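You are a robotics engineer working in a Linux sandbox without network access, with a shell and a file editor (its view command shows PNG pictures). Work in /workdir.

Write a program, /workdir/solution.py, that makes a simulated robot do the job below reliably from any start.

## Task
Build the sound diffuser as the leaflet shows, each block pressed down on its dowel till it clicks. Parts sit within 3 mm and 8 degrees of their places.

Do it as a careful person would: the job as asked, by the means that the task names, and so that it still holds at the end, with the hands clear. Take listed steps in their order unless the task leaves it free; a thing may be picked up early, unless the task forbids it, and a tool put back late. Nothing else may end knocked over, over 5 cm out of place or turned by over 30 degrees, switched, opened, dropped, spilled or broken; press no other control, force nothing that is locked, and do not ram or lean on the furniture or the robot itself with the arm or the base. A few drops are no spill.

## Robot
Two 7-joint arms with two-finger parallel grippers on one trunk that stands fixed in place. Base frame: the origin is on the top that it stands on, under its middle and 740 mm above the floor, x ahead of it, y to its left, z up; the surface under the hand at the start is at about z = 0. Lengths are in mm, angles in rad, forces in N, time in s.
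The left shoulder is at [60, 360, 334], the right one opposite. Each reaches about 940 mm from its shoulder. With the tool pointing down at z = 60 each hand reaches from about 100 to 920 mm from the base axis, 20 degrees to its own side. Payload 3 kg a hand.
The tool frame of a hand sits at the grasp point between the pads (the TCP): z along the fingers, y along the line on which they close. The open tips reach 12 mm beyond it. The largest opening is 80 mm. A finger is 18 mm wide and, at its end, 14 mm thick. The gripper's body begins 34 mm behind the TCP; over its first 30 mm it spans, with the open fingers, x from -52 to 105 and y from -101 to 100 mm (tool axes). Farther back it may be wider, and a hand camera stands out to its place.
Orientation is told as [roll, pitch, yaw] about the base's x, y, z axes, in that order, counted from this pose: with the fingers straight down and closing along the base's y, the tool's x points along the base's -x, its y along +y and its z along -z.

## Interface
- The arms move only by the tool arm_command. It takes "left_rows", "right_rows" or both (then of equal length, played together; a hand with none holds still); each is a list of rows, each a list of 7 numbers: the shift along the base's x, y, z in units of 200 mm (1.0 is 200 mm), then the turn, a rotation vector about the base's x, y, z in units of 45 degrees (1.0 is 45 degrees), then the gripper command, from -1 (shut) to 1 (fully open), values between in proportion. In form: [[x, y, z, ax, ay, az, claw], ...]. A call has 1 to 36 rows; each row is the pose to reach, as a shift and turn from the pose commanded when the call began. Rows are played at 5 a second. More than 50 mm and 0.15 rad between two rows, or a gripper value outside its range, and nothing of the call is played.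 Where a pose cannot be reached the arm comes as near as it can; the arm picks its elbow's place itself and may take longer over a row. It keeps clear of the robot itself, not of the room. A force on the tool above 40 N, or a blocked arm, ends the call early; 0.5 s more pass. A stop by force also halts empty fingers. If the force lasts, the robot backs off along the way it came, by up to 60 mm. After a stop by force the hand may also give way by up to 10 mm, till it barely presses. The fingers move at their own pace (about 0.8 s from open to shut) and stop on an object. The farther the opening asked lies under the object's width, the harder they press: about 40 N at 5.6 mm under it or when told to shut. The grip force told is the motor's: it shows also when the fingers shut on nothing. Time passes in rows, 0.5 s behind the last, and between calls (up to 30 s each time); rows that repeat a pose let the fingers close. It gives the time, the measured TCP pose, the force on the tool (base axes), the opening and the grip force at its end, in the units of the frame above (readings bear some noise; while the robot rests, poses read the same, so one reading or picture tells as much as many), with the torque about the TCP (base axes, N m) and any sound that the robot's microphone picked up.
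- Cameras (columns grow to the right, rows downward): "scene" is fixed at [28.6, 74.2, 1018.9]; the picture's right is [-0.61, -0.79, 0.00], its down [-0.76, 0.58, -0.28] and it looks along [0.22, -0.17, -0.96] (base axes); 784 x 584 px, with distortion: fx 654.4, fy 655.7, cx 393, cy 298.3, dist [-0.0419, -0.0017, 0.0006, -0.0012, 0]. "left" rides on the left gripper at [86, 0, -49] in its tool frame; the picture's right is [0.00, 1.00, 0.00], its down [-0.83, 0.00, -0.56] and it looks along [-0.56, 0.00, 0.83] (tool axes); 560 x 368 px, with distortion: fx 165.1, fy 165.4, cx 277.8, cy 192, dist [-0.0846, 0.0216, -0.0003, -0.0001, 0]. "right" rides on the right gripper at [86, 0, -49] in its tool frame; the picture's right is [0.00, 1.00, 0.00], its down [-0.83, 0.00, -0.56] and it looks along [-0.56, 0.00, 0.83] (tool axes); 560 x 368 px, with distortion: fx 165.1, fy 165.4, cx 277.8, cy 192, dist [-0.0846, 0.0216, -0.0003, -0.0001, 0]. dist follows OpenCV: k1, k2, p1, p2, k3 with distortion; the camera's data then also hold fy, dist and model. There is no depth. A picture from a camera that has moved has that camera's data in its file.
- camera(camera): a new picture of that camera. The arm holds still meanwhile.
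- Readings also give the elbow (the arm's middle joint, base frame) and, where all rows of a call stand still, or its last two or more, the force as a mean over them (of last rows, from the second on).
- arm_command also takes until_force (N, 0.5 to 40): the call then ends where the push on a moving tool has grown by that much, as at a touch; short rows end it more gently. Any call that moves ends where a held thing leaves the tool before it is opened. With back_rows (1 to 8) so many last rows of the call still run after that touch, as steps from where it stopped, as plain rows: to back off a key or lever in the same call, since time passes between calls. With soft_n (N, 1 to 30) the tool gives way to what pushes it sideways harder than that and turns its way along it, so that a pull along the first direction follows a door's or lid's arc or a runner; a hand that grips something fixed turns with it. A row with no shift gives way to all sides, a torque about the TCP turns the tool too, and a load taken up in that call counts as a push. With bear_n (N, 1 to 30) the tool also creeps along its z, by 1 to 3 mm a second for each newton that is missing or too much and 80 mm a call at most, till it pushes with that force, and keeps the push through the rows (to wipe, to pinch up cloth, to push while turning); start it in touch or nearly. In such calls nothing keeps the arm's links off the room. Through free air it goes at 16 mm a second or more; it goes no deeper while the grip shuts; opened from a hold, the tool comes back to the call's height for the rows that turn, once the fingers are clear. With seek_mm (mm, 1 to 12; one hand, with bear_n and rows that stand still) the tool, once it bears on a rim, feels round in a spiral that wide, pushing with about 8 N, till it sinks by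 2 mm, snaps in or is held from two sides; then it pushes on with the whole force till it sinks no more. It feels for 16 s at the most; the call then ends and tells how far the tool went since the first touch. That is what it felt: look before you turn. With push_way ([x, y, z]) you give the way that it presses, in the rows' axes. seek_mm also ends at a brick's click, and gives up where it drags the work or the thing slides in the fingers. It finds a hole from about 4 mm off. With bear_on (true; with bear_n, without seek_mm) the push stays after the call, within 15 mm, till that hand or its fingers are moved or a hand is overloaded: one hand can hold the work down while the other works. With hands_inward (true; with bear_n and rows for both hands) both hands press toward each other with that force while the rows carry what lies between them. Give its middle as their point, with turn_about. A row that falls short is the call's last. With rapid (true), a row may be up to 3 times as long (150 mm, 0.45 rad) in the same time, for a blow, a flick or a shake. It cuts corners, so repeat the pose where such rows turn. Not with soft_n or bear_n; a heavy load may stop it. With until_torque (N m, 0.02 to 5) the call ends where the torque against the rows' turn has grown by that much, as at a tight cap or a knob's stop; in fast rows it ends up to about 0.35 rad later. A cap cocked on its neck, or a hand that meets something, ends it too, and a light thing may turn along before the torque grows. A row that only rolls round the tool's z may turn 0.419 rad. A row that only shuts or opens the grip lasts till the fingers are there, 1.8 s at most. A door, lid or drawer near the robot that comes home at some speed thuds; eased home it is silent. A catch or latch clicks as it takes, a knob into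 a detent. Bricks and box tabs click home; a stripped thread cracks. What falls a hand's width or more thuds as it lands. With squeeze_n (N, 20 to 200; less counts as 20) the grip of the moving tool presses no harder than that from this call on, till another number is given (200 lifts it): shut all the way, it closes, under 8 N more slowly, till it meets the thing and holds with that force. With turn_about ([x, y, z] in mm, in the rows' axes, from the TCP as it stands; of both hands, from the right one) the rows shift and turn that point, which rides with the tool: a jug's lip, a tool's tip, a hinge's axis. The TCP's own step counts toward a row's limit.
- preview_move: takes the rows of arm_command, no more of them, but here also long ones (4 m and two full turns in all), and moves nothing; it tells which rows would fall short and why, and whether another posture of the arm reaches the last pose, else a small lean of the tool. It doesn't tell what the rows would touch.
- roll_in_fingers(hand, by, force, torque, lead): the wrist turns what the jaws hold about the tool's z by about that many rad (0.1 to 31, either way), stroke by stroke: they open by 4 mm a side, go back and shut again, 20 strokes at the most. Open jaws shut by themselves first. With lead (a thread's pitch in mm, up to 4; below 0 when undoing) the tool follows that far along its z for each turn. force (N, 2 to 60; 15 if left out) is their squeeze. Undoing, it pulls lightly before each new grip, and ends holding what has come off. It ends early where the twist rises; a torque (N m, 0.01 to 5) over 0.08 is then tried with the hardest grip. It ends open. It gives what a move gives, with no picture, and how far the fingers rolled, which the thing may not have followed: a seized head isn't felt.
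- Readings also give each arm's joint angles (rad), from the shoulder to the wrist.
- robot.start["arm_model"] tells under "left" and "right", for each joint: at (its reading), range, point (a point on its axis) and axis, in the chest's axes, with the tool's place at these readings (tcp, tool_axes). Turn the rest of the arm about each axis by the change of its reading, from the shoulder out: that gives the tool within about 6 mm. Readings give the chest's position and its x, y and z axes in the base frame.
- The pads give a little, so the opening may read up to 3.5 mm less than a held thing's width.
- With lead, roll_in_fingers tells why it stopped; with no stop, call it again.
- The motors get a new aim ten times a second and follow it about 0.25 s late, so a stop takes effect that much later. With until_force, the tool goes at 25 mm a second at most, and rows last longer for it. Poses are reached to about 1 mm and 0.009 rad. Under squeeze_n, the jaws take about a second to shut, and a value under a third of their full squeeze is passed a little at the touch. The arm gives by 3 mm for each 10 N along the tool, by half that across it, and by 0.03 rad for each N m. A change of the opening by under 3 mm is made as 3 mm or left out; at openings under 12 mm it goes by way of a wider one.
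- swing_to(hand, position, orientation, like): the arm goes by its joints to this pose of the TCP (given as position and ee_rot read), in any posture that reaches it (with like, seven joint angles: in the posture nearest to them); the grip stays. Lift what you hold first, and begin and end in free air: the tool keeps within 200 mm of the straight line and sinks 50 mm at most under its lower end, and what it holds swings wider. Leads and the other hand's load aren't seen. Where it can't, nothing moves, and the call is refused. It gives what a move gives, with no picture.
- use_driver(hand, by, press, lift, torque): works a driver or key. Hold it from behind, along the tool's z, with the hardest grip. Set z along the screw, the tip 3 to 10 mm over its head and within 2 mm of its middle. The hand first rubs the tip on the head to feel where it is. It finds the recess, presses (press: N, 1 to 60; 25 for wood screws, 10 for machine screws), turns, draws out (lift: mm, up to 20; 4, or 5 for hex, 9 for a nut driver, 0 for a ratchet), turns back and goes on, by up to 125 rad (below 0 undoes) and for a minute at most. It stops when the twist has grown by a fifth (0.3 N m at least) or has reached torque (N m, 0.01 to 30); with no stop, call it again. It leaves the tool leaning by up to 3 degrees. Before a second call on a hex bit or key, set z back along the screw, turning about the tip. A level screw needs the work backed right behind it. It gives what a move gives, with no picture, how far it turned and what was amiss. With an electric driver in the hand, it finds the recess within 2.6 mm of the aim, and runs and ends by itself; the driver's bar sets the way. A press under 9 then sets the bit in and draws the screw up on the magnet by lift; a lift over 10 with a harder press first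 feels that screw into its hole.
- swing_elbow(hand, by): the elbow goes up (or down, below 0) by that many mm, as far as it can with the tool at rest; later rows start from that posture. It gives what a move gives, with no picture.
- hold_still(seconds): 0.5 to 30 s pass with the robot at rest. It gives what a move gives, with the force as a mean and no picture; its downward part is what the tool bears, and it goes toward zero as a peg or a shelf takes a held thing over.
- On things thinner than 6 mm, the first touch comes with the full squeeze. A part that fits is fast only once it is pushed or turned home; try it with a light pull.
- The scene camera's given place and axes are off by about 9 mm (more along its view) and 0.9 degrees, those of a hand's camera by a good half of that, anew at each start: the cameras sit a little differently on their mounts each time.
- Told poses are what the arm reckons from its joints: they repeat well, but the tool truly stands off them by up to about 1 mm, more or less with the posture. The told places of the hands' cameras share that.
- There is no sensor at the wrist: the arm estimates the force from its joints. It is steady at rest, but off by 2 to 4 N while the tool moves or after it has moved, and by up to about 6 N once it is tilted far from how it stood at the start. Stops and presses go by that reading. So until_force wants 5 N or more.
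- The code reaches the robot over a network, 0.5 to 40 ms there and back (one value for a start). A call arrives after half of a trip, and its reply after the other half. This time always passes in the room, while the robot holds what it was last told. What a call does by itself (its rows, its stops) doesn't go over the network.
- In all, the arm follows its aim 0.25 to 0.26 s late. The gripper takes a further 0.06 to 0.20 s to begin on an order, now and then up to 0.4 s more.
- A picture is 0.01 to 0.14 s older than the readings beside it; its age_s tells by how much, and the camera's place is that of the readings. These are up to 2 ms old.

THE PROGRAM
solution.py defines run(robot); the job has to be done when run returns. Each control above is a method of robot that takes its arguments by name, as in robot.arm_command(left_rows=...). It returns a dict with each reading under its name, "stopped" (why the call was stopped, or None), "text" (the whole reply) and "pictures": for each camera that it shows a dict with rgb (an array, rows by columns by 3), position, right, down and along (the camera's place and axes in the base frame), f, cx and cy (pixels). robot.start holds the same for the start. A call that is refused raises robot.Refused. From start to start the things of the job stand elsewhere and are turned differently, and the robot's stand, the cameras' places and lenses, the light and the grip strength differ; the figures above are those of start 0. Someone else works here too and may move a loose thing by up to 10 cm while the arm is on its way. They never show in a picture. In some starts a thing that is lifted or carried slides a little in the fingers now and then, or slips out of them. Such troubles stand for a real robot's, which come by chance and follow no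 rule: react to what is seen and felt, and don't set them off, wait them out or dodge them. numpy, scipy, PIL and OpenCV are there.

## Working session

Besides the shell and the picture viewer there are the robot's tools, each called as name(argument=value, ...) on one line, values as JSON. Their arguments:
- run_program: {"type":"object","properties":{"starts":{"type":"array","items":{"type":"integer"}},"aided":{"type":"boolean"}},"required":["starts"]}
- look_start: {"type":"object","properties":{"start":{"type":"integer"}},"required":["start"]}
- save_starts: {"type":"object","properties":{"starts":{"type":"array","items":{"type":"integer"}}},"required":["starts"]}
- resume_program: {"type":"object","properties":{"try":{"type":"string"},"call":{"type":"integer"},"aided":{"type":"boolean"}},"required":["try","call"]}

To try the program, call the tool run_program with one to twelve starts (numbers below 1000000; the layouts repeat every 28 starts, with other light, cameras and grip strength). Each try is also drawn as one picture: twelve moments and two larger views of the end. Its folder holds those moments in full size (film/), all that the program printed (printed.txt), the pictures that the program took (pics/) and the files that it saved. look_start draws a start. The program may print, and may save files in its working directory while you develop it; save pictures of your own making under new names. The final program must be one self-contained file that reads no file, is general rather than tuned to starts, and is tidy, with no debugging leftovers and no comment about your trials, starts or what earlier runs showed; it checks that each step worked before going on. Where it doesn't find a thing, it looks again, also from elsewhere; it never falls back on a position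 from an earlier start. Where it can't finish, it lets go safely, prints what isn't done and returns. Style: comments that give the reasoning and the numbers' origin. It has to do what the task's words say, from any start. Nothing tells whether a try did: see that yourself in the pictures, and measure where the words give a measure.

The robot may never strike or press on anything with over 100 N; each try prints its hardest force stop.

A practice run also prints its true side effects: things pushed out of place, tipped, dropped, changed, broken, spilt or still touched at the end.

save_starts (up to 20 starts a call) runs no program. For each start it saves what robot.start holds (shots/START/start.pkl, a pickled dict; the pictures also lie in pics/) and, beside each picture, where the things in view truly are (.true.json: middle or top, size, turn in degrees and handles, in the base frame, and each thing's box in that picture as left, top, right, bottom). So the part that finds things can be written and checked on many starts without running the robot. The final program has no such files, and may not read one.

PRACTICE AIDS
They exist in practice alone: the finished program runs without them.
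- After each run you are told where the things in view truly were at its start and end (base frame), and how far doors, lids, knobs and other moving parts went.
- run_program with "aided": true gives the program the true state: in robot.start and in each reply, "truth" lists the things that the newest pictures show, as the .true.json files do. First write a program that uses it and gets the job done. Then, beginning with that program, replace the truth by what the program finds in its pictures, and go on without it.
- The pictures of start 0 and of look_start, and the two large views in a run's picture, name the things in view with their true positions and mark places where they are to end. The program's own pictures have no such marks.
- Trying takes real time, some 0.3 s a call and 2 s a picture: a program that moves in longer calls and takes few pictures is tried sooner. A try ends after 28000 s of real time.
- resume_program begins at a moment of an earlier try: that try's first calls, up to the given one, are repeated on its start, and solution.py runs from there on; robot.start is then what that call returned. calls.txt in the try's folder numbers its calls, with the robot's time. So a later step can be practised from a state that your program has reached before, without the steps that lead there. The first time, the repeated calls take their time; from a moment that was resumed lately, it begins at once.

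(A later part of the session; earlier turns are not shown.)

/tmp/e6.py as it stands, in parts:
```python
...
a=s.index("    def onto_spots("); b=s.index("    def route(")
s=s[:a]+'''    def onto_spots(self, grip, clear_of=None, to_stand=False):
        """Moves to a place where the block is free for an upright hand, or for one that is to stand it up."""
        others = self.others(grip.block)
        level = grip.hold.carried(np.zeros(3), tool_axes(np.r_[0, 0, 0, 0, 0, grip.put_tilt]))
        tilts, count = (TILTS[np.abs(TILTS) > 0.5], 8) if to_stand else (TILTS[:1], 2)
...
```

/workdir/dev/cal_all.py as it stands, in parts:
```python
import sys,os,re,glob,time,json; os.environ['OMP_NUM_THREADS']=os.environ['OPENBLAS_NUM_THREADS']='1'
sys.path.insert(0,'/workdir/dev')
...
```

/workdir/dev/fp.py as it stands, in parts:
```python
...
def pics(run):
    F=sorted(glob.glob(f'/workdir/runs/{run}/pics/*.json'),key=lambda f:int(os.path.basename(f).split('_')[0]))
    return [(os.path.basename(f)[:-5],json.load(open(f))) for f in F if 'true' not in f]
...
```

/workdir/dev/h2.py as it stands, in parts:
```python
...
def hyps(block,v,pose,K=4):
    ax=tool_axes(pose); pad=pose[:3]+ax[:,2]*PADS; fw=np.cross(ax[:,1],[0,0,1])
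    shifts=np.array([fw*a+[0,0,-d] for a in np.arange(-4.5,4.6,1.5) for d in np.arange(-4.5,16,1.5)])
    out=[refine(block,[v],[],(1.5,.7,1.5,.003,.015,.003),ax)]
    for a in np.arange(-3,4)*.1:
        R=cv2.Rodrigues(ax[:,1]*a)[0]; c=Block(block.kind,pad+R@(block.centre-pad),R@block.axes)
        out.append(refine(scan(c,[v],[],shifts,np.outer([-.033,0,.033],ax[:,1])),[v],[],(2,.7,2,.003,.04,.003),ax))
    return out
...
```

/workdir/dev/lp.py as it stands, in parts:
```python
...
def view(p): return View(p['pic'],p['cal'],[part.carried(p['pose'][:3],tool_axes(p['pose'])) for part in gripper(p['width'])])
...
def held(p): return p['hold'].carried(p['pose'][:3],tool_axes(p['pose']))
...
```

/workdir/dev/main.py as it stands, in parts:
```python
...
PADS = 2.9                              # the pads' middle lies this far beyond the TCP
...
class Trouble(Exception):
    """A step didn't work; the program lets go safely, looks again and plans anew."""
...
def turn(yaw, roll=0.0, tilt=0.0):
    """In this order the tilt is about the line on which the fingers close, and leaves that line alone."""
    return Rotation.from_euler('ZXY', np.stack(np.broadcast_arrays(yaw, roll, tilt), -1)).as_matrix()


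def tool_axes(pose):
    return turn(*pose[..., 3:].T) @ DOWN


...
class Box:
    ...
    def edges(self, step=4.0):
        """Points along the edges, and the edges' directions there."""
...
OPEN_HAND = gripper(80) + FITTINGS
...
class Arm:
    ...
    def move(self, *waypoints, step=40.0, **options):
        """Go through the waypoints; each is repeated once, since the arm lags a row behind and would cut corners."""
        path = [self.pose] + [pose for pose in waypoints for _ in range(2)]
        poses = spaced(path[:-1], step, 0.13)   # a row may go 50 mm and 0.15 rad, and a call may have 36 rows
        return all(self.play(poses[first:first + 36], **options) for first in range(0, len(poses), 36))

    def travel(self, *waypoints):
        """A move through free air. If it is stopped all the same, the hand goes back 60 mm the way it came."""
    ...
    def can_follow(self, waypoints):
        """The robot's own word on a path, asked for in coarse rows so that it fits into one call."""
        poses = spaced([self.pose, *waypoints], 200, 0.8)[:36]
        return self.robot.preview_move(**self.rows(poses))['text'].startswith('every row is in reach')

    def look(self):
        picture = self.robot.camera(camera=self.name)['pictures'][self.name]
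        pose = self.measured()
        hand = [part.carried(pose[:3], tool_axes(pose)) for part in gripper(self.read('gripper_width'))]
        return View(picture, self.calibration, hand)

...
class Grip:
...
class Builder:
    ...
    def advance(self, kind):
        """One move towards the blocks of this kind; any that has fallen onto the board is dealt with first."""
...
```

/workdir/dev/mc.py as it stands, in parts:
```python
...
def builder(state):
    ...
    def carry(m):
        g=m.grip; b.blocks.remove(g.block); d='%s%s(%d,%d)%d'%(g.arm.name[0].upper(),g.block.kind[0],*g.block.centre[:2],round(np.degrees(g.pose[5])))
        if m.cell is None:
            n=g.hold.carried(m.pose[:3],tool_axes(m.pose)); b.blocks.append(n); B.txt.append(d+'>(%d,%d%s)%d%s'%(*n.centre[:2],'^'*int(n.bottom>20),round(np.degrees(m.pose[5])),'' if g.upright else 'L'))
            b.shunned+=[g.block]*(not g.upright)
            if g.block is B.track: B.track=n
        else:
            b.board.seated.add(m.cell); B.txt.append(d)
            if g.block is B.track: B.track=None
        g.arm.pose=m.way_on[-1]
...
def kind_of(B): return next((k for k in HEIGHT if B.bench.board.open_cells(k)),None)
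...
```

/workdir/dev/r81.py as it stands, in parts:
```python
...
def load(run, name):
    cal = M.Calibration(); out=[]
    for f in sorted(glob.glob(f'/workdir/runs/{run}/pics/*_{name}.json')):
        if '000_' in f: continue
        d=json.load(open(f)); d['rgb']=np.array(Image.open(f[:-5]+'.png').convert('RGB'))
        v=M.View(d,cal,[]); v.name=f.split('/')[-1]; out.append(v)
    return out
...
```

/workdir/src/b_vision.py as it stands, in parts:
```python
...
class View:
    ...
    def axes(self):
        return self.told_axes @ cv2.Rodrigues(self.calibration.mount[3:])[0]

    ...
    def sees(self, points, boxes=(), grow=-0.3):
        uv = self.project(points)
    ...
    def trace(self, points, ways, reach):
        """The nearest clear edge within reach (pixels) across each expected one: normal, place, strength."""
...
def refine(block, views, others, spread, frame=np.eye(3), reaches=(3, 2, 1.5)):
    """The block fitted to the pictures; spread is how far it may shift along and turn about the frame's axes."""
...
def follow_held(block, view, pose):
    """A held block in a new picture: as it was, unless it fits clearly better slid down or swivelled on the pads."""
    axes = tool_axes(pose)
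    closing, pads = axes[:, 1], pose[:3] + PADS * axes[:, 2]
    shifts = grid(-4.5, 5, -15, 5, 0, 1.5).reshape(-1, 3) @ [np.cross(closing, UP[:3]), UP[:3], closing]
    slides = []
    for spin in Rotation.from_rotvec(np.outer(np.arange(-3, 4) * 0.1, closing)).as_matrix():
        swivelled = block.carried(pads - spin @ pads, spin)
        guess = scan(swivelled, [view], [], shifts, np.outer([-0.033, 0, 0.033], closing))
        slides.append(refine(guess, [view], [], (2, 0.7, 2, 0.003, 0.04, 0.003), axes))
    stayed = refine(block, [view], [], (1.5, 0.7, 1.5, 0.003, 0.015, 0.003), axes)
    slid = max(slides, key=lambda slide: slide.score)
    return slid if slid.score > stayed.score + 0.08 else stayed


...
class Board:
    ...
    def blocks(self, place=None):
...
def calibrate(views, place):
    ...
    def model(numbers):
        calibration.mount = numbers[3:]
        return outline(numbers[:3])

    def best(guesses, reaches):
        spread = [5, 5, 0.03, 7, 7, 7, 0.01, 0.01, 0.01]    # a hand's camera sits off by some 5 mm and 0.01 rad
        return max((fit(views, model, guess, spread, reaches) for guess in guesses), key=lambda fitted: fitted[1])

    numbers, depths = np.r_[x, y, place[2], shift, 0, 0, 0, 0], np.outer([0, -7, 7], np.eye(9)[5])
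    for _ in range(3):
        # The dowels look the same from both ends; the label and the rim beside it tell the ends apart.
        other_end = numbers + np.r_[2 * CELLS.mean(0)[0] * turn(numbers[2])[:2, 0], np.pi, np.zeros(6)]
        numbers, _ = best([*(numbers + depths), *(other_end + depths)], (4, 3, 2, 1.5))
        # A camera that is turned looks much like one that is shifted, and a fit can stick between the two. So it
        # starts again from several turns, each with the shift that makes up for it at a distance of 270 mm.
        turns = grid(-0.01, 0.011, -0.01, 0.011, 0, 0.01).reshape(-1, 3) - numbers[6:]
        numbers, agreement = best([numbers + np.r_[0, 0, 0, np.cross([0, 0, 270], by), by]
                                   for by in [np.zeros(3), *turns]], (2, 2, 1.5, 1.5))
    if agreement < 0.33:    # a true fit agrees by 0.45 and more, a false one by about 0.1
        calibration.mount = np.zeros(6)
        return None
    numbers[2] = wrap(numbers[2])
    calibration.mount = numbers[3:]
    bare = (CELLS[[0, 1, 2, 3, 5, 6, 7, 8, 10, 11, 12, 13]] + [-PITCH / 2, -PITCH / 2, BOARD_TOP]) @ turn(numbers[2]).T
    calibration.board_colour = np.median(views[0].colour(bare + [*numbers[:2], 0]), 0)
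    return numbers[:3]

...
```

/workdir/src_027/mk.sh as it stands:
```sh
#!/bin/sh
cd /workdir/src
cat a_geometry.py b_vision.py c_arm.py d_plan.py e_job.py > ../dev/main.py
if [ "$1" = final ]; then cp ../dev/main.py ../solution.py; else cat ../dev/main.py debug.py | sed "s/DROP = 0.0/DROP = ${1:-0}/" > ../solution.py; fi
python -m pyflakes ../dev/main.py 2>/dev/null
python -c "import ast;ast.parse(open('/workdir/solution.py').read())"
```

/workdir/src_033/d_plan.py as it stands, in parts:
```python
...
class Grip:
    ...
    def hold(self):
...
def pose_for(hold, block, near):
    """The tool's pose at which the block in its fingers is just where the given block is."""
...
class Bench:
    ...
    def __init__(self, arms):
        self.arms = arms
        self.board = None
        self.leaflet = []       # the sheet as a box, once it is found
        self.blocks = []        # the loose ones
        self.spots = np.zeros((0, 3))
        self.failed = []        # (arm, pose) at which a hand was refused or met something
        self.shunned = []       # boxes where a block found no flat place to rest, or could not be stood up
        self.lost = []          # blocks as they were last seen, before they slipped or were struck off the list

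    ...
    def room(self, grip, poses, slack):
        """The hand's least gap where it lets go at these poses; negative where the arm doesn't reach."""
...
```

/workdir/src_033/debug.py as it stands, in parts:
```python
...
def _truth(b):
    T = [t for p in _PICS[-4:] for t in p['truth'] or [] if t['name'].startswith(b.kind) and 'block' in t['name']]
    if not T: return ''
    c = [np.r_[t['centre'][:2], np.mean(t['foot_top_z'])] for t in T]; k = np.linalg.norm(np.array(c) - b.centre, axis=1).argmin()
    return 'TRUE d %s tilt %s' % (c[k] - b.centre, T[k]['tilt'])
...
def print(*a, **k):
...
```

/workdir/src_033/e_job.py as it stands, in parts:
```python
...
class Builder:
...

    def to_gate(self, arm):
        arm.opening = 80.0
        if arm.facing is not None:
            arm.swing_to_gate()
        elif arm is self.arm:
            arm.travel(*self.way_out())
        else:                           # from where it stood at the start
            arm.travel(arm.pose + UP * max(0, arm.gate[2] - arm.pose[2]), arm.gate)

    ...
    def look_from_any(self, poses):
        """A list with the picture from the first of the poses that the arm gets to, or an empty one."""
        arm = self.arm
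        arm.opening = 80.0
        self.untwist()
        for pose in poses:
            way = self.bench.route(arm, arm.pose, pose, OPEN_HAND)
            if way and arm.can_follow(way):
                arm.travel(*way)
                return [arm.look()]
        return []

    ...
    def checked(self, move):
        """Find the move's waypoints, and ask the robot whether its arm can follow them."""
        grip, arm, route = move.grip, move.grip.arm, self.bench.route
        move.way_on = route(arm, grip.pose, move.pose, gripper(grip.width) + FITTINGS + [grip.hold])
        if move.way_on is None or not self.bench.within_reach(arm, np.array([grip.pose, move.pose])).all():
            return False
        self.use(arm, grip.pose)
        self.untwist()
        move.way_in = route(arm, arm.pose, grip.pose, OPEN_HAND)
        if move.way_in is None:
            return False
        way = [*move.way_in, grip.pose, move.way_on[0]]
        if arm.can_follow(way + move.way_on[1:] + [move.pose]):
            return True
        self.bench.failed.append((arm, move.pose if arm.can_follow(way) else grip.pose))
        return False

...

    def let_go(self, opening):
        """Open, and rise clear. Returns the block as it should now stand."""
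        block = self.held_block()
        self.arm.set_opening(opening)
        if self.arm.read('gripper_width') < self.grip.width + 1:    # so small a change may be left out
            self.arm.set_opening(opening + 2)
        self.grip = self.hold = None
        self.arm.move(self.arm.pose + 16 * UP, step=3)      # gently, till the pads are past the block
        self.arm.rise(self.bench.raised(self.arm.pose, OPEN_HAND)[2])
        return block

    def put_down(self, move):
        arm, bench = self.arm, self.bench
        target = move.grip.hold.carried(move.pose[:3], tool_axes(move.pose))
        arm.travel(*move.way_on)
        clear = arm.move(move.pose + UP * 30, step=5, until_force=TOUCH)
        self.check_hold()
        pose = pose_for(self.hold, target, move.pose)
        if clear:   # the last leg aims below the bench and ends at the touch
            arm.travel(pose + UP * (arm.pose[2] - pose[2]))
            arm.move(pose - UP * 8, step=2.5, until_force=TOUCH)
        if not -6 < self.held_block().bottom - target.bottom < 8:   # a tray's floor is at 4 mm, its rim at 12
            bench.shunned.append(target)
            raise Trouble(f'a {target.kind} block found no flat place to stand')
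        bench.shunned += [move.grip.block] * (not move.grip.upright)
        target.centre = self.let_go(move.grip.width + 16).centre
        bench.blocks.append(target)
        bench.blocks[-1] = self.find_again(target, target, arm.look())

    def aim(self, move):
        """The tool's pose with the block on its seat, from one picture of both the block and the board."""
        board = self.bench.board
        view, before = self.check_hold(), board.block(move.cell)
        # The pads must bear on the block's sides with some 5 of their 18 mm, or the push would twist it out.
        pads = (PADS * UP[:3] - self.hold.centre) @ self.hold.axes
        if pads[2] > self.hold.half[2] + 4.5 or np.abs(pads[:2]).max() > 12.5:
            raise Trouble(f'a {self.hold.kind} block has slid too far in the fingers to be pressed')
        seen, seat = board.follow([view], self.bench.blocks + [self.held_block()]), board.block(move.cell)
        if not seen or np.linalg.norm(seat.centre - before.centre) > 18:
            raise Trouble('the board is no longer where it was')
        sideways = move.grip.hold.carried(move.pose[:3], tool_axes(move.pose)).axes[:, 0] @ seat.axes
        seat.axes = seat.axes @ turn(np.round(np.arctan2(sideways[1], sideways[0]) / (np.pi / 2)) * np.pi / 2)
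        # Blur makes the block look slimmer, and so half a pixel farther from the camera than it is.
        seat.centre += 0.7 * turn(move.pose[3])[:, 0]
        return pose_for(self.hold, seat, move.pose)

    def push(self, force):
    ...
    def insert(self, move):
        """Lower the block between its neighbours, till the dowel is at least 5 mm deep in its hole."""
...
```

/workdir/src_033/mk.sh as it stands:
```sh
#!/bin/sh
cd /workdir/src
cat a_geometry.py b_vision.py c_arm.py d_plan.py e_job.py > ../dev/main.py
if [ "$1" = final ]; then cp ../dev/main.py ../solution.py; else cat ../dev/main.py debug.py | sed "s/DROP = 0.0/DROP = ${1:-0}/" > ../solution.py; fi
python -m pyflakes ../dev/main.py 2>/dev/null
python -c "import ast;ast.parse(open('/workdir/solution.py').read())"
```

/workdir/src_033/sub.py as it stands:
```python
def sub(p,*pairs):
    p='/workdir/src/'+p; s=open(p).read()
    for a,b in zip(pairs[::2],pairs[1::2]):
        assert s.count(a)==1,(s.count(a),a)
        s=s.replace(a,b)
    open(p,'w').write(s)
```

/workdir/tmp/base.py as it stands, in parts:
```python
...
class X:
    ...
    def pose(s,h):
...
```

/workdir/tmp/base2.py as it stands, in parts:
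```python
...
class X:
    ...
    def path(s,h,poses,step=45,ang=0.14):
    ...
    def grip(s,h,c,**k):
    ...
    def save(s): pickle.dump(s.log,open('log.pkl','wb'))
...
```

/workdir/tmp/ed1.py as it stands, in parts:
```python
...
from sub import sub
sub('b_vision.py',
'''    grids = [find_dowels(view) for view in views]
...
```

```bash
cd /workdir; cat dev/lp.py; cat dev/h4.py | head -50; ls -la data | head -30
```

```text
import pickle,sys,numpy as np,cv2
sys.path.insert(0,'/workdir/tmp')
from main import *
from sheet import sheet
np.set_printoptions(precision=2,suppress=True,linewidth=200)
def un(o):
    if isinstance(o,dict) and '__' in o:
        x=object.__new__(globals()[o['__']]); x.__dict__.update({k:un(v) for k,v in o.items() if k!='__'}); return x
    if isinstance(o,dict): return {k:un(v) for k,v in o.items()}
    if isinstance(o,list): return [un(v) for v in o]
    return o
def load(run): return un(pickle.load(open(f'/workdir/runs/{run}/pics.pkl','rb')))
def view(p): return View(p['pic'],p['cal'],[part.carried(p['pose'][:3],tool_axes(p['pose'])) for part in gripper(p['width'])])
def draw(p,boxes=(),scale=2,gamma=.6,board=False,crop=None):
    v=view(p); im=cv2.resize(p['pic']['rgb'][...,::-1],None,fx=scale,fy=scale,interpolation=cv2.INTER_CUBIC); im=np.ascontiguousarray((255*(im/255.)**gamma).astype(np.uint8))
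    def dots(P,c):
        for u,w in (v.project(P)+.5)*scale-.5: cv2.circle(im,(int(round(u)),int(round(w))),0,c,1)
    for b in boxes:
        P,W=b.edges(2); dots(P[v.sees(P,[b])],(0,255,0))
    if board:
        P,W,bx=p['board'].model([])(p['board'].place); dots(P[v.sees(P,bx+list(boxes))],(255,0,255))
    if crop: im=im[crop[1]*scale:crop[3]*scale,crop[0]*scale:crop[2]*scale].copy()
    return im
def held(p): return p['hold'].carried(p['pose'][:3],tool_axes(p['pose']))
_un=un
def un(o):
    x=_un(o)
    if isinstance(x,Block): x.half=np.array([SIDE,SIDE,HEIGHT[x.kind]])/2
    return x
from h2 import *
res=pickle.load(open('../tmp/h2.pkl','rb')); ims=[]
for k,r in enumerate(res):
    if r[2]: continue
    H=np.array(r[4]); s=H[:,0].copy(); s[0]+=.08; j=s.argmax()
    if H[j,4]>1.5:
        rr,i,pic,mount,col,pose,w,kind,c,A,sc=D[k//3]; p=dict(pic=pic,cal=Calibration(mount,col),pose=pose,width=w)
        print(r[:4],'gt %.2f'%sc,H[0],j,H[j])
        if H[j,4]>3 and len(ims)<9:
            v=view(p); hs=hyps(Block(kind,c,A),v,pose); h=max(hs,key=lambda h:h.score)
            im=draw(p,[Block(kind,c,A)],2,crop=(150,90,410,330)); im2=draw(p,[h],2,crop=(150,90,410,330)); im[(im2!=im).any(2)&(im2[...,0]==0)]=(255,0,255); ims.append(im)
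sheet(ims,'/workdir/tmp/a.png',3,1)
total 93880
drwxr-xr-x  3 agent agent     4096 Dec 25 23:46 .
drwxr-xr-x 16 agent agent     4096 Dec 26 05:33 ..
drwxr-xr-x  2 agent agent     4096 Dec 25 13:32 bench
-rw-r--r--  1 agent agent     7962 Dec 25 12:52 cal.pkl
-rw-r--r--  1 agent agent      576 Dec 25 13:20 cal2_0.pkl
-rw-r--r--  1 agent agent      576 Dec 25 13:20 cal2_1.pkl
-rw-r--r--  1 agent agent      576 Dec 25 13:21 cal2_10.pkl
-rw-r--r--  1 agent agent      576 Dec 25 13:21 cal2_11.pkl
-rw-r--r--  1 agent agent      576 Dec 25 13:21 cal2_12.pkl
-rw-r--r--  1 agent agent      576 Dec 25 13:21 cal2_13.pkl
-rw-r--r--  1 agent agent      576 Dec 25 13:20 cal2_14.pkl
-rw-r--r--  1 agent agent      576 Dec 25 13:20 cal2_15.pkl
-rw-r--r--  1 agent agent      576 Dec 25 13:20 cal2_16.pkl
-rw-r--r--  1 agent agent      576 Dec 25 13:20 cal2_17.pkl
-rw-r--r--  1 agent agent      576 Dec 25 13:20 cal2_18.pkl
-rw-r--r--  1 agent agent      576 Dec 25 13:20 cal2_19.pkl
-rw-r--r--  1 agent agent      576 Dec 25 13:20 cal2_2.pkl
-rw-r--r--  1 agent agent      576 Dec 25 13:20 cal2_20.pkl
-rw-r--r--  1 agent agent      576 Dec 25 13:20 cal2_21.pkl
-rw-r--r--  1 agent agent      576 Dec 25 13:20 cal2_22.pkl
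-rw-r--r--  1 agent agent      576 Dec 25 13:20 cal2_23.pkl
-rw-r--r--  1 agent agent      576 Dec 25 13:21 cal2_24.pkl
-rw-r--r--  1 agent agent      576 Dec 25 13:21 cal2_25.pkl
-rw-r--r--  1 agent agent      576 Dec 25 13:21 cal2_26.pkl
-rw-r--r--  1 agent agent      576 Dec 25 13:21 cal2_27.pkl
-rw-r--r--  1 agent agent      576 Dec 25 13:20 cal2_3.pkl
-rw-r--r--  1 agent agent      576 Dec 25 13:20 cal2_4.pkl
-rw-r--r--  1 agent agent      576 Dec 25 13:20 cal2_5.pkl
-rw-r--r--  1 agent agent      576 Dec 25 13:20 cal2_6.pkl
```

```bash
cd /workdir; cat dev/h2.py; ls -la tmp/h*.pkl; cat dev/h1.py
```

```text
from lp import *
import time
D=pickle.load(open('../data/hold.pkl','rb'))
def faces(block,view,others=()):
    pts=[]
    for k,s in itertools.product(range(3),(1,-1)):
        n=s*block.axes[:,k]
        if n@unit(view.eye-block.centre-n*block.half[k])>0.15:
            loc=np.array(list(itertools.product(*[[s*h] if j==k else np.linspace(3-h,h-3,7) for j,h in enumerate(block.half)])))
            pts.append(block.centre+loc@block.axes.T)
    pts=np.vstack(pts); return pts[view.sees(pts,others)]
def terms(b,v):
    pts=faces(b,v)
    if len(pts)<5: return b.score,0,1
    return b.score,likeness(v,pts,b.kind).mean(),np.linalg.norm(lookup(v.edge_map,v.project(pts)),axis=-1).mean()
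def hyps(block,v,pose,K=4):
    ax=tool_axes(pose); pad=pose[:3]+ax[:,2]*PADS; fw=np.cross(ax[:,1],[0,0,1])
    shifts=np.array([fw*a+[0,0,-d] for a in np.arange(-4.5,4.6,1.5) for d in np.arange(-4.5,16,1.5)])
    out=[refine(block,[v],[],(1.5,.7,1.5,.003,.015,.003),ax)]
    for a in np.arange(-3,4)*.1:
        R=cv2.Rodrigues(ax[:,1]*a)[0]; c=Block(block.kind,pad+R@(block.centre-pad),R@block.axes)
        out.append(refine(scan(c,[v],[],shifts,np.outer([-.033,0,.033],ax[:,1])),[v],[],(2,.7,2,.003,.04,.003),ax))
    return out
if __name__=='__main__':
    rng=np.random.default_rng(0); res=[]; t0=time.time()
    for r,i,pic,mount,col,pose,w,kind,c,A,sc in D:
        v=view(dict(pic=pic,cal=Calibration(mount,col),pose=pose,width=w)); ax=tool_axes(pose); pad=pose[:3]+ax[:,2]*PADS
        for mode in range(3):
            sh=[rng.normal(0,.7,3),rng.normal(0,1.3,3),rng.normal(0,1.3,3)+[0,0,rng.uniform(2,12)]][mode]; sh-=ax[:,1]*(sh@ax[:,1])
            R=cv2.Rodrigues(ax[:,1]*rng.normal(0,[.01,.04,.1][mode]))[0]
            prior=Block(kind,pad+R@(c-pad)+sh,R@A)
            H=hyps(prior,v,pose)
            bot=lambda b:b.centre-b.axes[:,2]*b.half[2]
            tb=Block(kind,c,A)
            res.append((r,i,mode,kind,[(*terms(h,v),np.linalg.norm(h.centre-prior.centre),np.linalg.norm(bot(h)-bot(tb))) for h in H]))
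    pickle.dump(res,open('../tmp/h2.pkl','wb')); print(time.time()-t0)
-rw-r--r-- 1 agent agent 337089 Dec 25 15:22 tmp/h2.pkl
from lp import *
import time
data=[]
for r in ('018_start2','018_start17','018_start5','016_start0'):
    P=load(r); last=None
    for i,p in enumerate(P):
        if p['by']!='check_hold': continue
        b=held(p); ax=tool_axes(p['pose']); v=view(p)
        ts=[t for t in p['truth'] if b.kind in t['name'] and 'block' in t['name'] and np.linalg.norm(t['centre']-p['pose'][:3])<60]
        if not ts: continue
        t=min(ts,key=lambda t:np.linalg.norm(t['centre']-b.centre))
        best=None
        for a in np.arange(-.3,.31,.1):
            c=Block(b.kind,t['centre'],cv2.Rodrigues(ax[:,1]*a)[0]@b.axes); c.centre-=ax[:,1]*((c.centre-p['pose'][:3])@ax[:,1])
            f=refine(c,[v],[],(1,.7,1,.003,.05,.003),ax)
            if np.linalg.norm(f.centre-t['centre'])<3 and (best is None or f.score>best.score): best=f
        if best is not None and best.score>.35: data.append((r,i,p['pic'],p['cal'].mount,p['cal'].board_colour,p['pose'],p['width'],b.kind,best.centre,best.axes,best.score))
        else: print('skip',r,i)
pickle.dump(data,open('../data/hold.pkl','wb')); print(len(data),np.percentile([d[-1] for d in data],[0,5,25,50,75]))
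```

```bash
cd /workdir/dev; cat > h5.py <<'EOF'
import os; os.environ['OMP_NUM_THREADS']=os.environ['OPENBLAS_NUM_THREADS']='1'
from h2 import *
import glob
cv2.setNumThreads(1)
def row(h,v,pose,prior):
    pts=h.edges()[0]; n=v.sees(pts,[h]).sum()
    pads=(pose[:3]+PADS*tool_axes(pose)[:,2]-h.centre)@h.axes
    return h.score,n,(np.abs(pads)-h.half).max(),np.linalg.norm(h.centre-prior.centre),np.degrees(np.arccos(np.clip((np.trace(h.axes.T@prior.axes)-1)/2,-1,1)))
res=[]
runs=[f.split('/')[-2] for f in sorted(glob.glob('/workdir/runs/02[2-6]*/pics.pkl')+glob.glob('/workdir/runs/032*/pics.pkl'))]
for r in runs:
    P=load(r)
    for i,p in enumerate(P):
        if p['by']!='check_hold' or p['hold'] is None: continue
        b=held(p); v=view(p); pose=p['pose']; ax=tool_axes(pose)
        st=refine(b,[v],[],(1.5,.7,1.5,.003,.015,.003),ax)
        # the next picture's hold tells whether the run itself took a slide
        nxt=next((q for q in P[i+1:i+2] if q['hold'] is not None),None)
        moved=nxt is not None and np.linalg.norm(nxt['hold'].centre-p['hold'].centre)>2.5
        if st.score>0.62 and not moved and abs(pose[5])<0.6: res.append((r,i,b.kind,pose[5],None,[row(st,v,pose,b)],None)); continue
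        H=hyps(b,v,pose)
        ts=[t for t in p['truth'] or [] if b.kind in t['name'] and 'block' in t['name']]
        c=[np.r_[t['centre'][:2],np.mean(t['foot_top_z'])] for t in ts]; c=[x for x in c if np.linalg.norm(x-b.centre)<30]
        res.append((r,i,b.kind,pose[5],[np.linalg.norm(h.centre-c[0]) for h in H] if c else None,[row(h,v,pose,b) for h in H],(p['pic'],p['cal'].mount,p['cal'].board_colour,pose,p['width'],[(h.centre,h.axes) for h in H])))
    print(r,len(res),flush=True)
    pickle.dump(res,open('../tmp/h5.pkl','wb'))
EOF
timeout 500 python h5.py | tail -3; cat ../tmp/cal?.txt | wc -l
```

```text
032_start43 1357
032_start66 1400
032_start69 1440
40
```

```bash
cd /workdir/dev; cat > h6.py <<'EOF'
from h2 import *
res=pickle.load(open('../tmp/h5.pkl','rb'))
print(len(res),sum(len(r[5])>1 for r in res))
print('stayed n pct',np.percentile([r[5][0][1] for r in res],[0,5,25,50,75,100]))
ims=[]
for r,i,kind,tilt,err,H,pic in res:
    if len(H)<2: continue
    H=np.array(H); j=1+H[1:,0].argmax()
    if H[j,0]>H[0,0]+.08:
        print(r,i,kind,'%.2f'%tilt,'stay',H[0,:3],'slid',H[j],'ev %.2f'%(H[j,0]*H[j,1]/max(1e-3,H[0,0]*H[0,1])),'err',None if err is None else np.array([err[0],err[j]]))
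EOF
python h6.py
```

```text
1440 130
stayed n pct [24. 33. 43. 55. 68. 87.]
022_start36 31 pale 0.26 stay [ 0.49 35.   -0.29] slid [ 0.78 33.    0.07  2.32  2.93] ev 1.48 err [2.25 2.77]
022_start42 55 pale -0.26 stay [ 0.41 41.   -3.97] slid [ 0.75 41.   -1.1   2.75  1.97] ev 1.85 err [4.18 1.94]
022_start43 42 pale 0.00 stay [ 0.62 33.   -3.07] slid [ 0.86 33.   -4.38  2.61  1.31] ev 1.39 err [1.81 1.43]
022_start43 90 honey 0.00 stay [ 0.61 52.   -2.61] slid [ 0.85 46.   -1.41  2.17  2.38] ev 1.24 err [1.92 1.26]
022_start43 109 honey 0.79 stay [ 0.77 33.   -3.46] slid [ 0.95 32.   -2.05  2.39  5.36] ev 1.19 err [2.28 4.56]
022_start44 99 honey 0.79 stay [ 0.66 32.   -2.96] slid [ 0.89 27.   -5.47  5.68  7.65] ev 1.13 err [2.78 6.31]
022_start45 78 honey 1.05 stay [ 0.71 28.   -9.1 ] slid [ 0.8  26.   -5.95  2.67  7.56] ev 1.05 err [2.18 3.47]
022_start45 116 honey 0.78 stay [ 0.8  33.   -2.85] slid [ 0.89 33.   -1.7   2.49  4.85] ev 1.12 err [1.82 3.97]
022_start48 24 pale 0.00 stay [ 0.4  43.   -3.33] slid [ 0.88 43.   -1.19  2.33  1.01] ev 2.19 err [2.84 1.99]
022_start48 43 pale -0.26 stay [ 0.45 41.   -2.86] slid [ 0.82 41.   -0.51  2.69  1.23] ev 1.80 err [3.58 1.24]
022_start51 48 pale -0.26 stay [ 0.57 41.   -3.84] slid [ 0.66 41.   -3.95  1.37  1.71] ev 1.16 err [2.13 1.19]
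022_start51 155 dark 0.01 stay [  0.51  81.   -10.32] slid [  0.6   81.   -14.19   4.76   0.21] ev 1.19 err [5.46 2.71]
022_start52 60 honey 1.05 stay [  0.27  28.   -10.15] slid [ 0.67 59.   -6.69  4.33 16.25] ev 5.25 err [2.29 3.13]
022_start54 24 pale 0.00 stay [ 0.38 43.   -3.38] slid [ 0.84 43.    1.43  5.4   2.19] ev 2.21 err [4.81 2.04]
023_start51 39 pale -0.01 stay [ 0.12 43.   -3.13] slid [ 0.47 41.   -4.17  5.24  3.96] ev 3.62 err [4.06 3.99]
023_start51 40 pale -0.00 stay [ 0.24 41.   -3.63] slid [ 0.43 43.   -0.82  3.48 19.47] ev 1.88 err [4.11 1.53]
023_start51 41 pale -0.00 stay [ 0.31 43.   -0.73] slid [ 0.65 41.    5.84  8.62 21.52] ev 2.00 err [2.12 9.97]
023_start51 42 pale 0.00 stay [ 0.41 41.    6.04] slid [ 0.73 43.   -0.14  7.64 11.68] ev 1.85 err [9.94 2.08]
024_start43 17 pale -0.01 stay [ 0.24 43.   -3.24] slid [ 0.87 41.    1.93  5.18  0.41] ev 3.50 err [4.47 1.24]
024_start43 24 pale 0.00 stay [ 0.37 41.   -3.75] slid [ 0.82 41.    1.6   4.68  0.53] ev 2.24 err [6.22 2.26]
024_start51 70 honey 1.05 stay [ 0.42 30.   -8.8 ] slid [ 0.55 46.   -9.19  1.73  2.57] ev 1.99 err [1.64 1.48]
024_start59 62 honey 1.05 stay [ 0.61 28.   -8.9 ] slid [ 0.8  26.   -5.22  3.71  7.64] ev 1.22 err [2.73 3.8 ]
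024_start60 82 honey 1.05 stay [ 0.56 28.   -9.62] slid [  0.78  45.   -10.33   3.82   5.43] ev 2.25 err [2.9  5.11]
026_start30 74 honey -0.00 stay [ 0.43 45.   -3.1 ] slid [ 0.9  46.   -1.55  2.47  4.06] ev 2.12 err [3.86 3.02]
026_start33 43 pale -0.26 stay [ 0.27 41.   -3.09] slid [ 0.81 43.    0.73  3.89  0.45] ev 3.17 err [4.58 1.62]
026_start33 61 honey 1.05 stay [ 0.58 28.   -9.76] slid [ 0.67 28.   -8.86  1.1   3.99] ev 1.16 err [2.91 2.61]
026_start37 69 pale 0.96 stay [ 0.12 26.   -4.66] slid [ 0.79 34.   -4.86  3.66  7.28] ev 8.90 err [0.73 3.26]
026_start37 140 honey 0.26 stay [ 0.55 55.   -2.45] slid [ 0.83 55.   -0.51  2.55  1.09] ev 1.51 err [2.03 1.82]
026_start38 74 honey 1.05 stay [ 0.22 30.   -9.38] slid [ 0.67 26.   -8.83  3.31  0.3 ] ev 2.63 err [0.83 2.79]
026_start42 51 red 0.00 stay [ 0.43 67.   -8.3 ] slid [ 0.67 67.   -3.74  4.86  1.16] ev 1.57 err [5.66 1.74]
026_start42 119 honey -0.01 stay [ 0.51 47.   -3.21] slid [ 0.85 47.   -1.81  1.84  3.45] ev 1.68 err [3.22 2.04]
026_start43 48 red 0.96 stay [ 0.64 28.   -7.83] slid [ 0.79 26.   -5.92  2.26  1.68] ev 1.14 err [2.8  2.93]
026_start43 58 honey 0.79 stay [ 0.66 33.   -3.09] slid [ 0.89 45.    1.46  4.17  5.75] ev 1.84 err [0.9  5.55]
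026_start43 82 honey 1.04 stay [ 0.7  28.   -8.86] slid [ 0.78 26.   -4.81  5.12  9.56] ev 1.04 err [1.66 4.71]
026_start43 108 honey 0.00 stay [ 0.56 46.   -3.04] slid [ 0.83 46.   -1.64  2.49  3.66] ev 1.46 err [2.58 0.94]
026_start47 109 honey 0.00 stay [ 0.27 58.   -9.76] slid [ 0.38 57.   -7.87  5.21  0.19] ev 1.35 err [1.8  6.07]
026_start47 129 honey 1.05 stay [ 0.45 28.   -9.24] slid [  0.57  45.   -10.24   2.98   3.35] ev 2.01 err [2.6  3.62]
026_start48 110 honey 1.05 stay [ 0.61 28.   -9.79] slid [ 0.79 47.   -8.88  2.53  2.25] ev 2.18 err [1.82 3.23]
026_start48 122 honey -0.00 stay [ 0.57 55.   -8.57] slid [ 0.86 53.   -6.78  1.98  0.31] ev 1.46 err [2.8  1.15]
026_start48 129 honey 0.00 stay [ 0.58 45.   -2.89] slid [ 0.91 47.   -0.89  2.9   4.17] ev 1.63 err [3.04 1.03]
026_start51 65 honey -0.70 stay [ 0.34 36.   -9.25] slid [ 0.82 36.   -7.51  3.37  3.35] ev 2.43 err [3.08 1.45]
026_start56 68 honey 0.00 stay [ 0.59 55.   -9.93] slid [ 0.7  55.   -9.91  0.4   1.61] ev 1.19 err [1.7  1.55]
032_start42 38 red -0.00 stay [ 0.53 65.   -2.89] slid [ 0.78 67.    1.41  4.35  0.56] ev 1.54 err None
032_start42 116 honey 0.78 stay [ 0.7  40.   -2.64] slid [ 0.94 26.   -6.17  7.04  9.81] ev 0.87 err None
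032_start43 95 red 0.00 stay [  0.61  67.   -10.31] slid [  0.7   67.   -10.64   1.04   0.66] ev 1.15 err None
032_start43 174 red 1.05 stay [ 0.73 28.   -8.68] slid [ 0.88 60.   -8.3   2.98  2.25] ev 2.56 err None
032_start66 103 honey 0.79 stay [ 0.67 29.   -3.41] slid [ 0.79 34.    2.93  6.33  5.94] ev 1.38 err None
032_start69 53 pale -0.26 stay [ 0.45 41.   -2.86] slid [ 0.69 43.   -4.03  2.39  2.78] ev 1.59 err None
032_start69 72 honey 1.04 stay [ 0.66 28.   -9.67] slid [  0.81  47.   -10.26   2.94   3.31] ev 2.05 err None
```

```bash
cd /workdir; cat > tmp/ed2.py <<'EOF'
import sys; sys.path.insert(0,'/workdir/src')
from sub import sub
sub('b_vision.py',
'''    axes = tool_axes(pose)
    closing, pads = axes[:, 1], pose[:3] + PADS * axes[:, 2]
''',
'''    axes = tool_axes(pose)
    stayed = refine(block, [view], [], (1.5, 0.7, 1.5, 0.003, 0.015, 0.003), axes)
    # From 35 degrees of tilt on, the camera looks straight down on the block, and false slides fit its few edges, too.
    if pose[5] > np.radians(35) and stayed.score > 0.45:
        return stayed
    closing, pads = axes[:, 1], pose[:3] + PADS * axes[:, 2]
''',
'''    stayed = refine(block, [view], [], (1.5, 0.7, 1.5, 0.003, 0.015, 0.003), axes)
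    slid = max(''','''    slid = max(''')
sub('d_plan.py',
'''# boxes where a block found no flat place to rest, or could not be stood up''',
'''# boxes where a block found no flat place to rest, or had to be taken away''')
sub('e_job.py',
'''    def to_gate(self, arm):
''',
'''    def way_to(self, pose):
        """The empty hand's waypoints to above the pose, or None; by the hub where it has no room to turn."""
        arm, route = self.arm, self.bench.route
        way = route(arm, arm.pose, pose, OPEN_HAND)
        if way is None:
            onward = route(arm, arm.hub, pose, OPEN_HAND)
            back = onward and route(arm, arm.pose, arm.hub, OPEN_HAND)
            way = back and back + onward
        return way

    def to_gate(self, arm):
''',
'''            way = self.bench.route(arm, arm.pose, pose, OPEN_HAND)
            if way and arm.can_follow(way):
                arm.travel(*way)
                return [arm.look()]''',
'''            way = self.way_to(pose)
            if way and arm.can_follow(way):
                arm.travel(*way)
                return [arm.look()]''',
'''        grip, arm, route = move.grip, move.grip.arm, self.bench.route
        move.way_on = route(arm, grip.pose''',
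'''        grip, arm = move.grip, move.grip.arm
        move.way_on = self.bench.route(arm, grip.pose''',
'''        move.way_in = route(arm, arm.pose, grip.pose, OPEN_HAND)
''','''        move.way_in = self.way_to(grip.pose)
''',
'''    def let_go(self, opening):
''',
'''    def squared(self, move, block, slack):
        """The pose that puts the held block just there; None if it has swivelled more than the hand can make up for."""
        pose = pose_for(self.hold, block, move.pose)
        # The margin that the move was planned with covers a tenth of a radian; beyond that the room is checked anew.
        if abs(pose[5] - move.pose[5]) < 0.1 or self.bench.room(move.grip, pose[None], slack)[0] > 0:
            return pose
        return None

    def let_go(self, opening):
''',
'''        pose = pose_for(self.hold, target, move.pose)
        if clear:''',
'''        pose = self.squared(move, target, 16)
        if pose is None:    # then it is set down on an edge, and drops flat
            pose = move.pose
        if clear:''',
'''        bench.shunned += [move.grip.block] * (not move.grip.upright)
''','''        bench.shunned.append(move.grip.block)       # so that no block goes round in circles
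''',
'''        return pose_for(self.hold, seat, move.pose)
''',
'''        pose = self.squared(move, seat, 4)
        if pose is None:
            raise Trouble(f'a {self.hold.kind} block has swivelled too far in the fingers to be put on')
        return pose
''')
EOF
python tmp/ed2.py; cat tmp/cal?.txt | wc -l; cat tmp/cal?.txt | sort | awk '{print $(NF-1)}' | sort -n | uniq -c | tr '\n' ' '; grep None tmp/cal?.txt
```

```text
48
      1 0.42       1 0.43       2 0.44       4 0.45       2 0.46       4 0.47       3 0.48       4 0.49       6 0.50       4 0.51       6 0.52       6 0.54       4 0.55       1 0.56 
```

```bash
cd /workdir; sed -i 's/np.outer(\[0, -7, 7\]/np.outer([0, -9, 9]/' src/b_vision.py; ./src/mk.sh final; awk 'length>120{print FILENAME": "FNR": "length}' solution.py; cat > dev/r84e.py <<'EOF'
import sys; sys.path.insert(0,'/workdir/dev')
import main as M, pickle, numpy as np, itertools, time
np.set_printoptions(precision=2,suppress=True,linewidth=200)
bench=pickle.load(open('/workdir/tmp/bench84.pkl','rb'))
B=M.Builder.__new__(M.Builder); B.bench=bench; B.arms=bench.arms; B.arm=arm=bench.arms[1]
arm.pose=np.array([547,317,149,2.09,0,0.52])
for goal in ([548.41,316.74,43.34,-1.04,0,-0.26],[544.27,323.87,43.44,-1.04,0,0.]):
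    t=time.time(); print(np.array(B.way_to(np.array(goal))), time.time()-t)
# the correction that was blocked
arm=bench.arms[0]
g=M.Grip(arm,bench.blocks[-1],np.array([205,-399,51,0,0,.785]),38,54,.785,True,0,[])
for tilt in (.785,.785+.39,.785-.39):
    print(tilt,bench.room(g,np.array([[431,-50,47,2.094,0,tilt]]),16))
EOF
python dev/r84e.py; cd dev; sed -i 's/b.shunned+=\[g.block\]\*(not g.upright)/b.shunned.append(g.block)/' mc.py; head -12 o1.py; cat ../tmp/cal?.txt | wc -l; ls ../tmp/q5* /tmp/old 2>/dev/null
```

```text
[[ 547.    317.    149.89    2.09    0.      0.52]
 [ 330.   -110.    360.     -1.      0.      0.  ]
 [ 330.   -110.    360.     -1.      0.      0.  ]
 [ 548.41  316.74  148.91   -1.04    0.     -0.26]] 0.651045560836792
[[ 547.    317.    149.89    2.09    0.      0.52]
 [ 330.   -110.    360.     -1.      0.      0.  ]
 [ 330.   -110.    360.     -1.      0.      0.  ]
 [ 544.27  323.87  147.     -1.04    0.      0.  ]] 0.5481932163238525
0.785 [9.4]
1.175 [-41.66]
0.395 [2.92]
import sys,time,pickle,os
os.environ['OMP_NUM_THREADS']=os.environ['OPENBLAS_NUM_THREADS']='1'
from main import *; from data import *
cv2.setNumThreads(1)
np.set_printoptions(precision=1,suppress=True,linewidth=170)
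class Fake:
    class Refused(Exception): pass
    start=pickle.load(open('/workdir/shots/0/start.pkl','rb'))
def mkview(l,arm):
    arm.reply=l['read']; pose=arm.measured()
    return View(l['pic'],arm.calibration,[p.carried(pose[:3],tool_axes(pose)) for p in gripper(80)])
def setup(s):
54
/tmp/old:
main.py
```

```bash
cd /workdir; sleep 200; cat tmp/cal?.txt | wc -l; pgrep -f cal_all | wc -l; cat tmp/cal?.txt | awk '{print $(NF-1)}' | sort -n | uniq -c | tr '\n' ' '; grep -E "None|Error" tmp/cal?.txt; tail -n 3 tmp/cal0.txt tmp/cal1.txt
```

```text
107
4
      1 0.40       1 0.42       3 0.43       4 0.44       9 0.45       3 0.46       6 0.47       4 0.48       7 0.49       7 0.50      11 0.51      11 0.52      10 0.53      12 0.54      10 0.55       6 0.56       1 0.57       1 0.58 ==> tmp/cal0.txt <==
019_start13 left 17.6 5 [257.657  25.925   0.005] [ 2.621  5.722 -8.075 -0.003 -0.005 -0.007] 0.40 7s
020_start10 right 17.7 5 [274.121 -58.798  -0.024] [ -5.156   0.526 -11.27   -0.003   0.006  -0.012] 0.52 8s
020_start10 left 17.8 6 [274.49  -58.845  -0.019] [ 0.357 -2.819 -8.807  0.004  0.016  0.004] 0.55 8s

==> tmp/cal1.txt <==
018_start17 left 17.9 6 [266.349 -57.801  -0.023] [ 6.396  5.309 -0.83   0.004  0.003 -0.001] 0.53 8s
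019_start11 right 17.8 6 [242.596  30.724  -0.09 ] [ 0.615  4.485 -4.821  0.015 -0.    -0.004] 0.45 8s
019_start11 left 17.9 4 [242.133  29.788  -0.095] [-1.208  7.009  8.81  -0.002  0.001 -0.   ] 0.53 8s
```

```bash
cd /workdir; sed -i 's/a true fit agrees by 0.45 and more/a true fit agrees by 0.4 and more/' src/b_vision.py; ./src/mk.sh final; sleep 60; pgrep -f cal_all | wc -l; python - <<'EOF'
import re,numpy as np,glob
D={}
for f in glob.glob('/workdir/tmp/cal?.txt'):
    for l in open(f):
        m=re.findall(r'\[([^\]]*)\]',l); p=l.split()
        if len(m)==2: D.setdefault(p[0],{})[p[1]]=(np.array(m[0].split(),float),np.array(m[1].split(),float),int(p[3]))
        else: print(l)
d=np.array([v['left'][0]-v['right'][0] for v in D.values() if len(v)==2]); print(len(d),np.abs(d).max(0),d.std(0))
z=np.array([x[1] for v in D.values() for x in v.values()]); print(z.min(0),z.max(0),z.std(0)); print(np.bincount([x[2] for v in D.values() for x in v.values()]))
EOF
cd dev; cat > q6.py <<'EOF'
import os,sys
from mc import *
for s in range(int(sys.argv[1]),28,2):
    B=builder(pickle.load(open(f'../data/bench/{s}.pkl','rb')))
    try:
        while kind_of(B) and len(B.txt)<40: B.advance(kind_of(B))
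    except Trouble as e: print('STUCK',e)
    print(s,len(B.txt),*[t for t in B.txt if '>' in t],flush=True)
EOF
(timeout 1500 python q6.py 0 > ../tmp/q60.txt 2>&1 &); (timeout 1500 python q6.py 1 > ../tmp/q61.txt 2>&1 &)
```

```text
4
61 [1.983 1.863 0.019] [0.65591697 0.61355958 0.00361162]
[-8.2790e+00 -6.9920e+00 -1.5179e+01 -1.9000e-02 -1.2000e-02 -1.7000e-02] [ 7.943 12.397 14.251  0.018  0.017  0.016] [3.26879071e+00 3.47934053e+00 5.87544787e+00 6.32979242e-03
 5.85754847e-03 6.08669589e-03]
[ 0  0  0  0 47 16 61]
```

```bash
cd /workdir; python - <<'EOF'
from PIL import Image
import numpy as np
ims=[]
for s in (73,74,75,76,77,78,79,80,82,83):
    im=Image.open(f'/workdir/runs/033_start{s}/film.png').convert('RGB').crop((40,600,600,1000)).resize((420,300)); ims.append(np.array(im))
ims+= [0*ims[0]]*2
Image.fromarray(np.vstack([np.hstack(ims[k:k+4]) for k in (0,4,8)])).save('/workdir/tmp/a.png')
EOF
```

```text
(no output)
```

View /workdir/tmp/a.png

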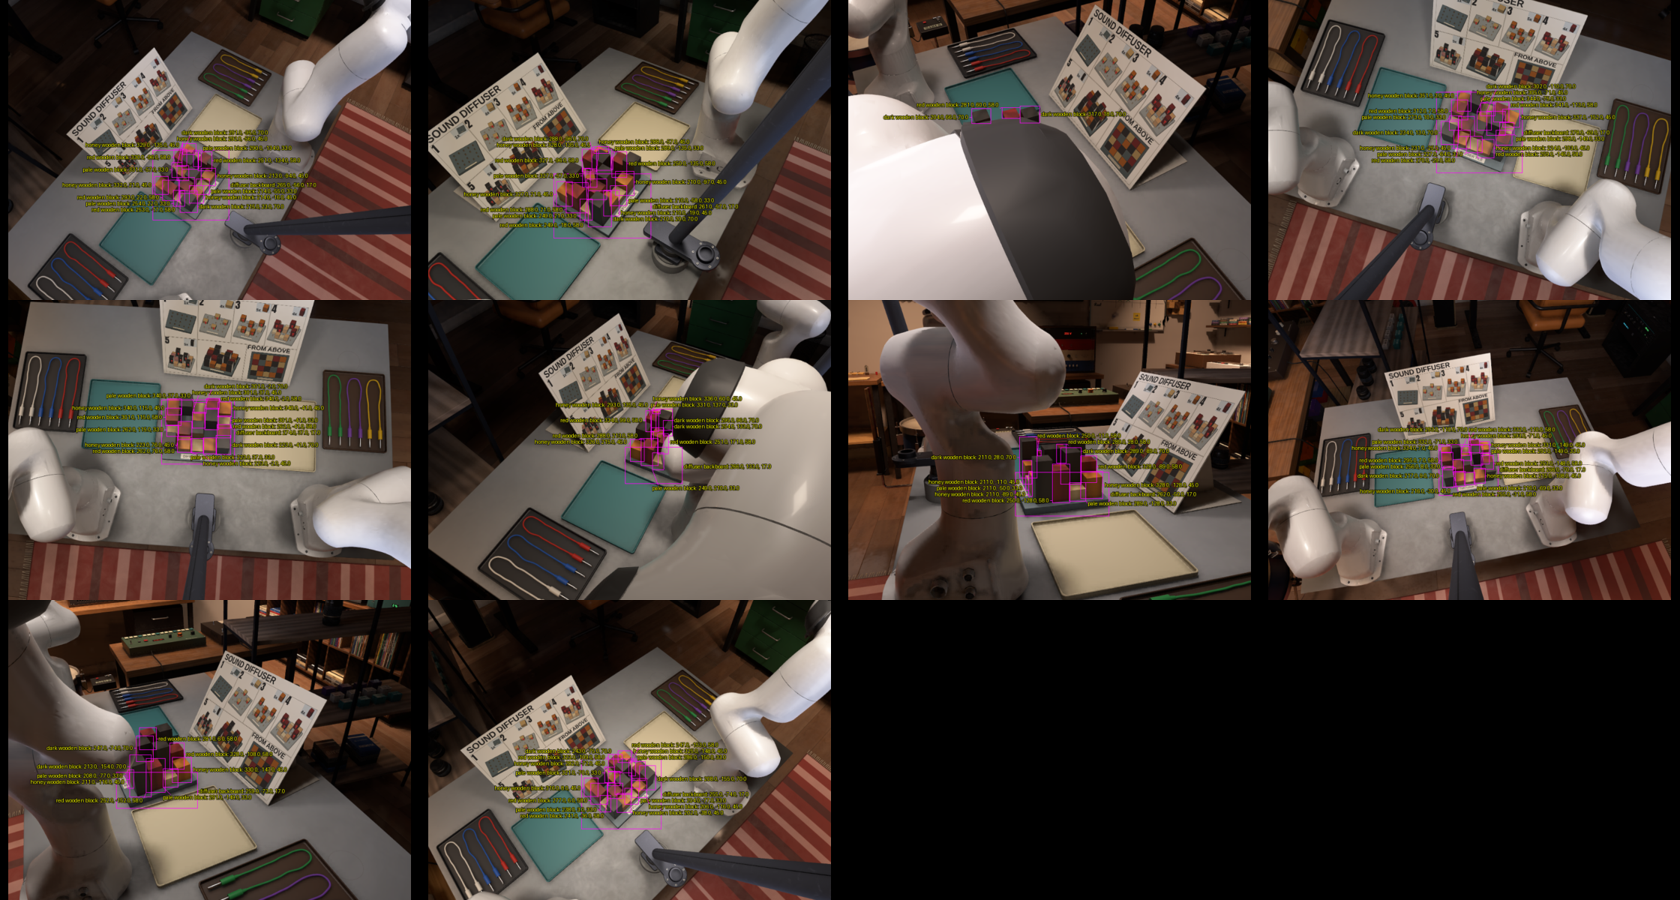

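```bash
cd /workdir; sleep 540; cat tmp/q60.txt tmp/q61.txt | cut -c1-260; grep -E "None|Error" tmp/cal?.txt; cat tmp/cal?.txt | wc -l
```

```text
0 23 Lr(285,-325)0>(464,-284)0 Lp(209,-325)-15>(80,-128)-15 Rh(130,97)0>(524,-368)0L Rh(524,-368)-30>(524,-368)60 Lr(284,-401)0>(548,316)0
STUCK no dark block can be taken
2 18 Rr(285,220)0>(464,304)0
4 23 Lr(285,-325)0>(464,-296)0 Lp(210,-325)-15>(104,-116)-15 Rh(61,89)-15>(226,-77^)-15L Lh(226,-77)-30>(128,172)60 Lr(285,-400)0>(56,-128)0
6 22 Rp(130,236)45>(104,-164)45 Lr(285,-325)0>(464,172)0 Lp(210,-326)-15>(104,-164)-15 Lr(285,-400)0>(464,280)0
8 23 Lr(284,-326)0>(488,172)0 Lp(209,-326)-15>(512,268)-15 Rh(216,190)15>(116,148)15L Rh(116,148)-30>(452,-404)60 Lr(284,-401)0>(512,268)0
10 24 Rh(194,190)0>(464,124)0L Lr(285,-325)0>(464,232)0 Lp(210,-325)-15>(92,-164)-15 Lh(464,124)0>(80,-164)0L Rh(80,-164)-30>(68,-164)60 Lr(285,-400)0>(548,184)0
1 23 Lr(285,-324)0>(464,-320)0 Lp(210,-325)-15>(104,-152)-15 Rh(40,149)-30>(200,124)60 Rd(360,194)0>(464,280)0 Lr(285,-400)0>(548,316)0
3 23 Lr(284,-326)0>(464,220)0 Lp(209,-326)-15>(92,-116)-15 Rh(46,144)0>(524,-368)0L Rh(524,-368)-30>(524,-368)60 Lr(285,-401)0>(548,280)0
5 22 Lr(285,-325)0>(500,148)0 Lp(210,-325)-15>(512,255)-15 Rh(234,102)50>(128,148)-40 Lr(285,-400)0>(464,244)0
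7 22 Lr(285,-325)0>(464,124)0 Lp(210,-325)-15>(416,-92)-15 Rd(360,194)0>(464,232)0 Lr(284,-400)0>(548,172)0
9 23 Lr(285,-325)0>(464,-248)0 Lp(210,-324)-15>(523,-332)-15 Rh(101,122)0>(512,-344)0L Rh(512,-344)-30>(524,-332)60 Lr(286,-400)0>(440,-320)0
11 22 Rr(285,220)0>(464,-212)0 Rh(285,295)0>(548,-260)0 Rh(224,208)0>(68,148)0L Rh(68,148)-30>(80,-164)60
127
```

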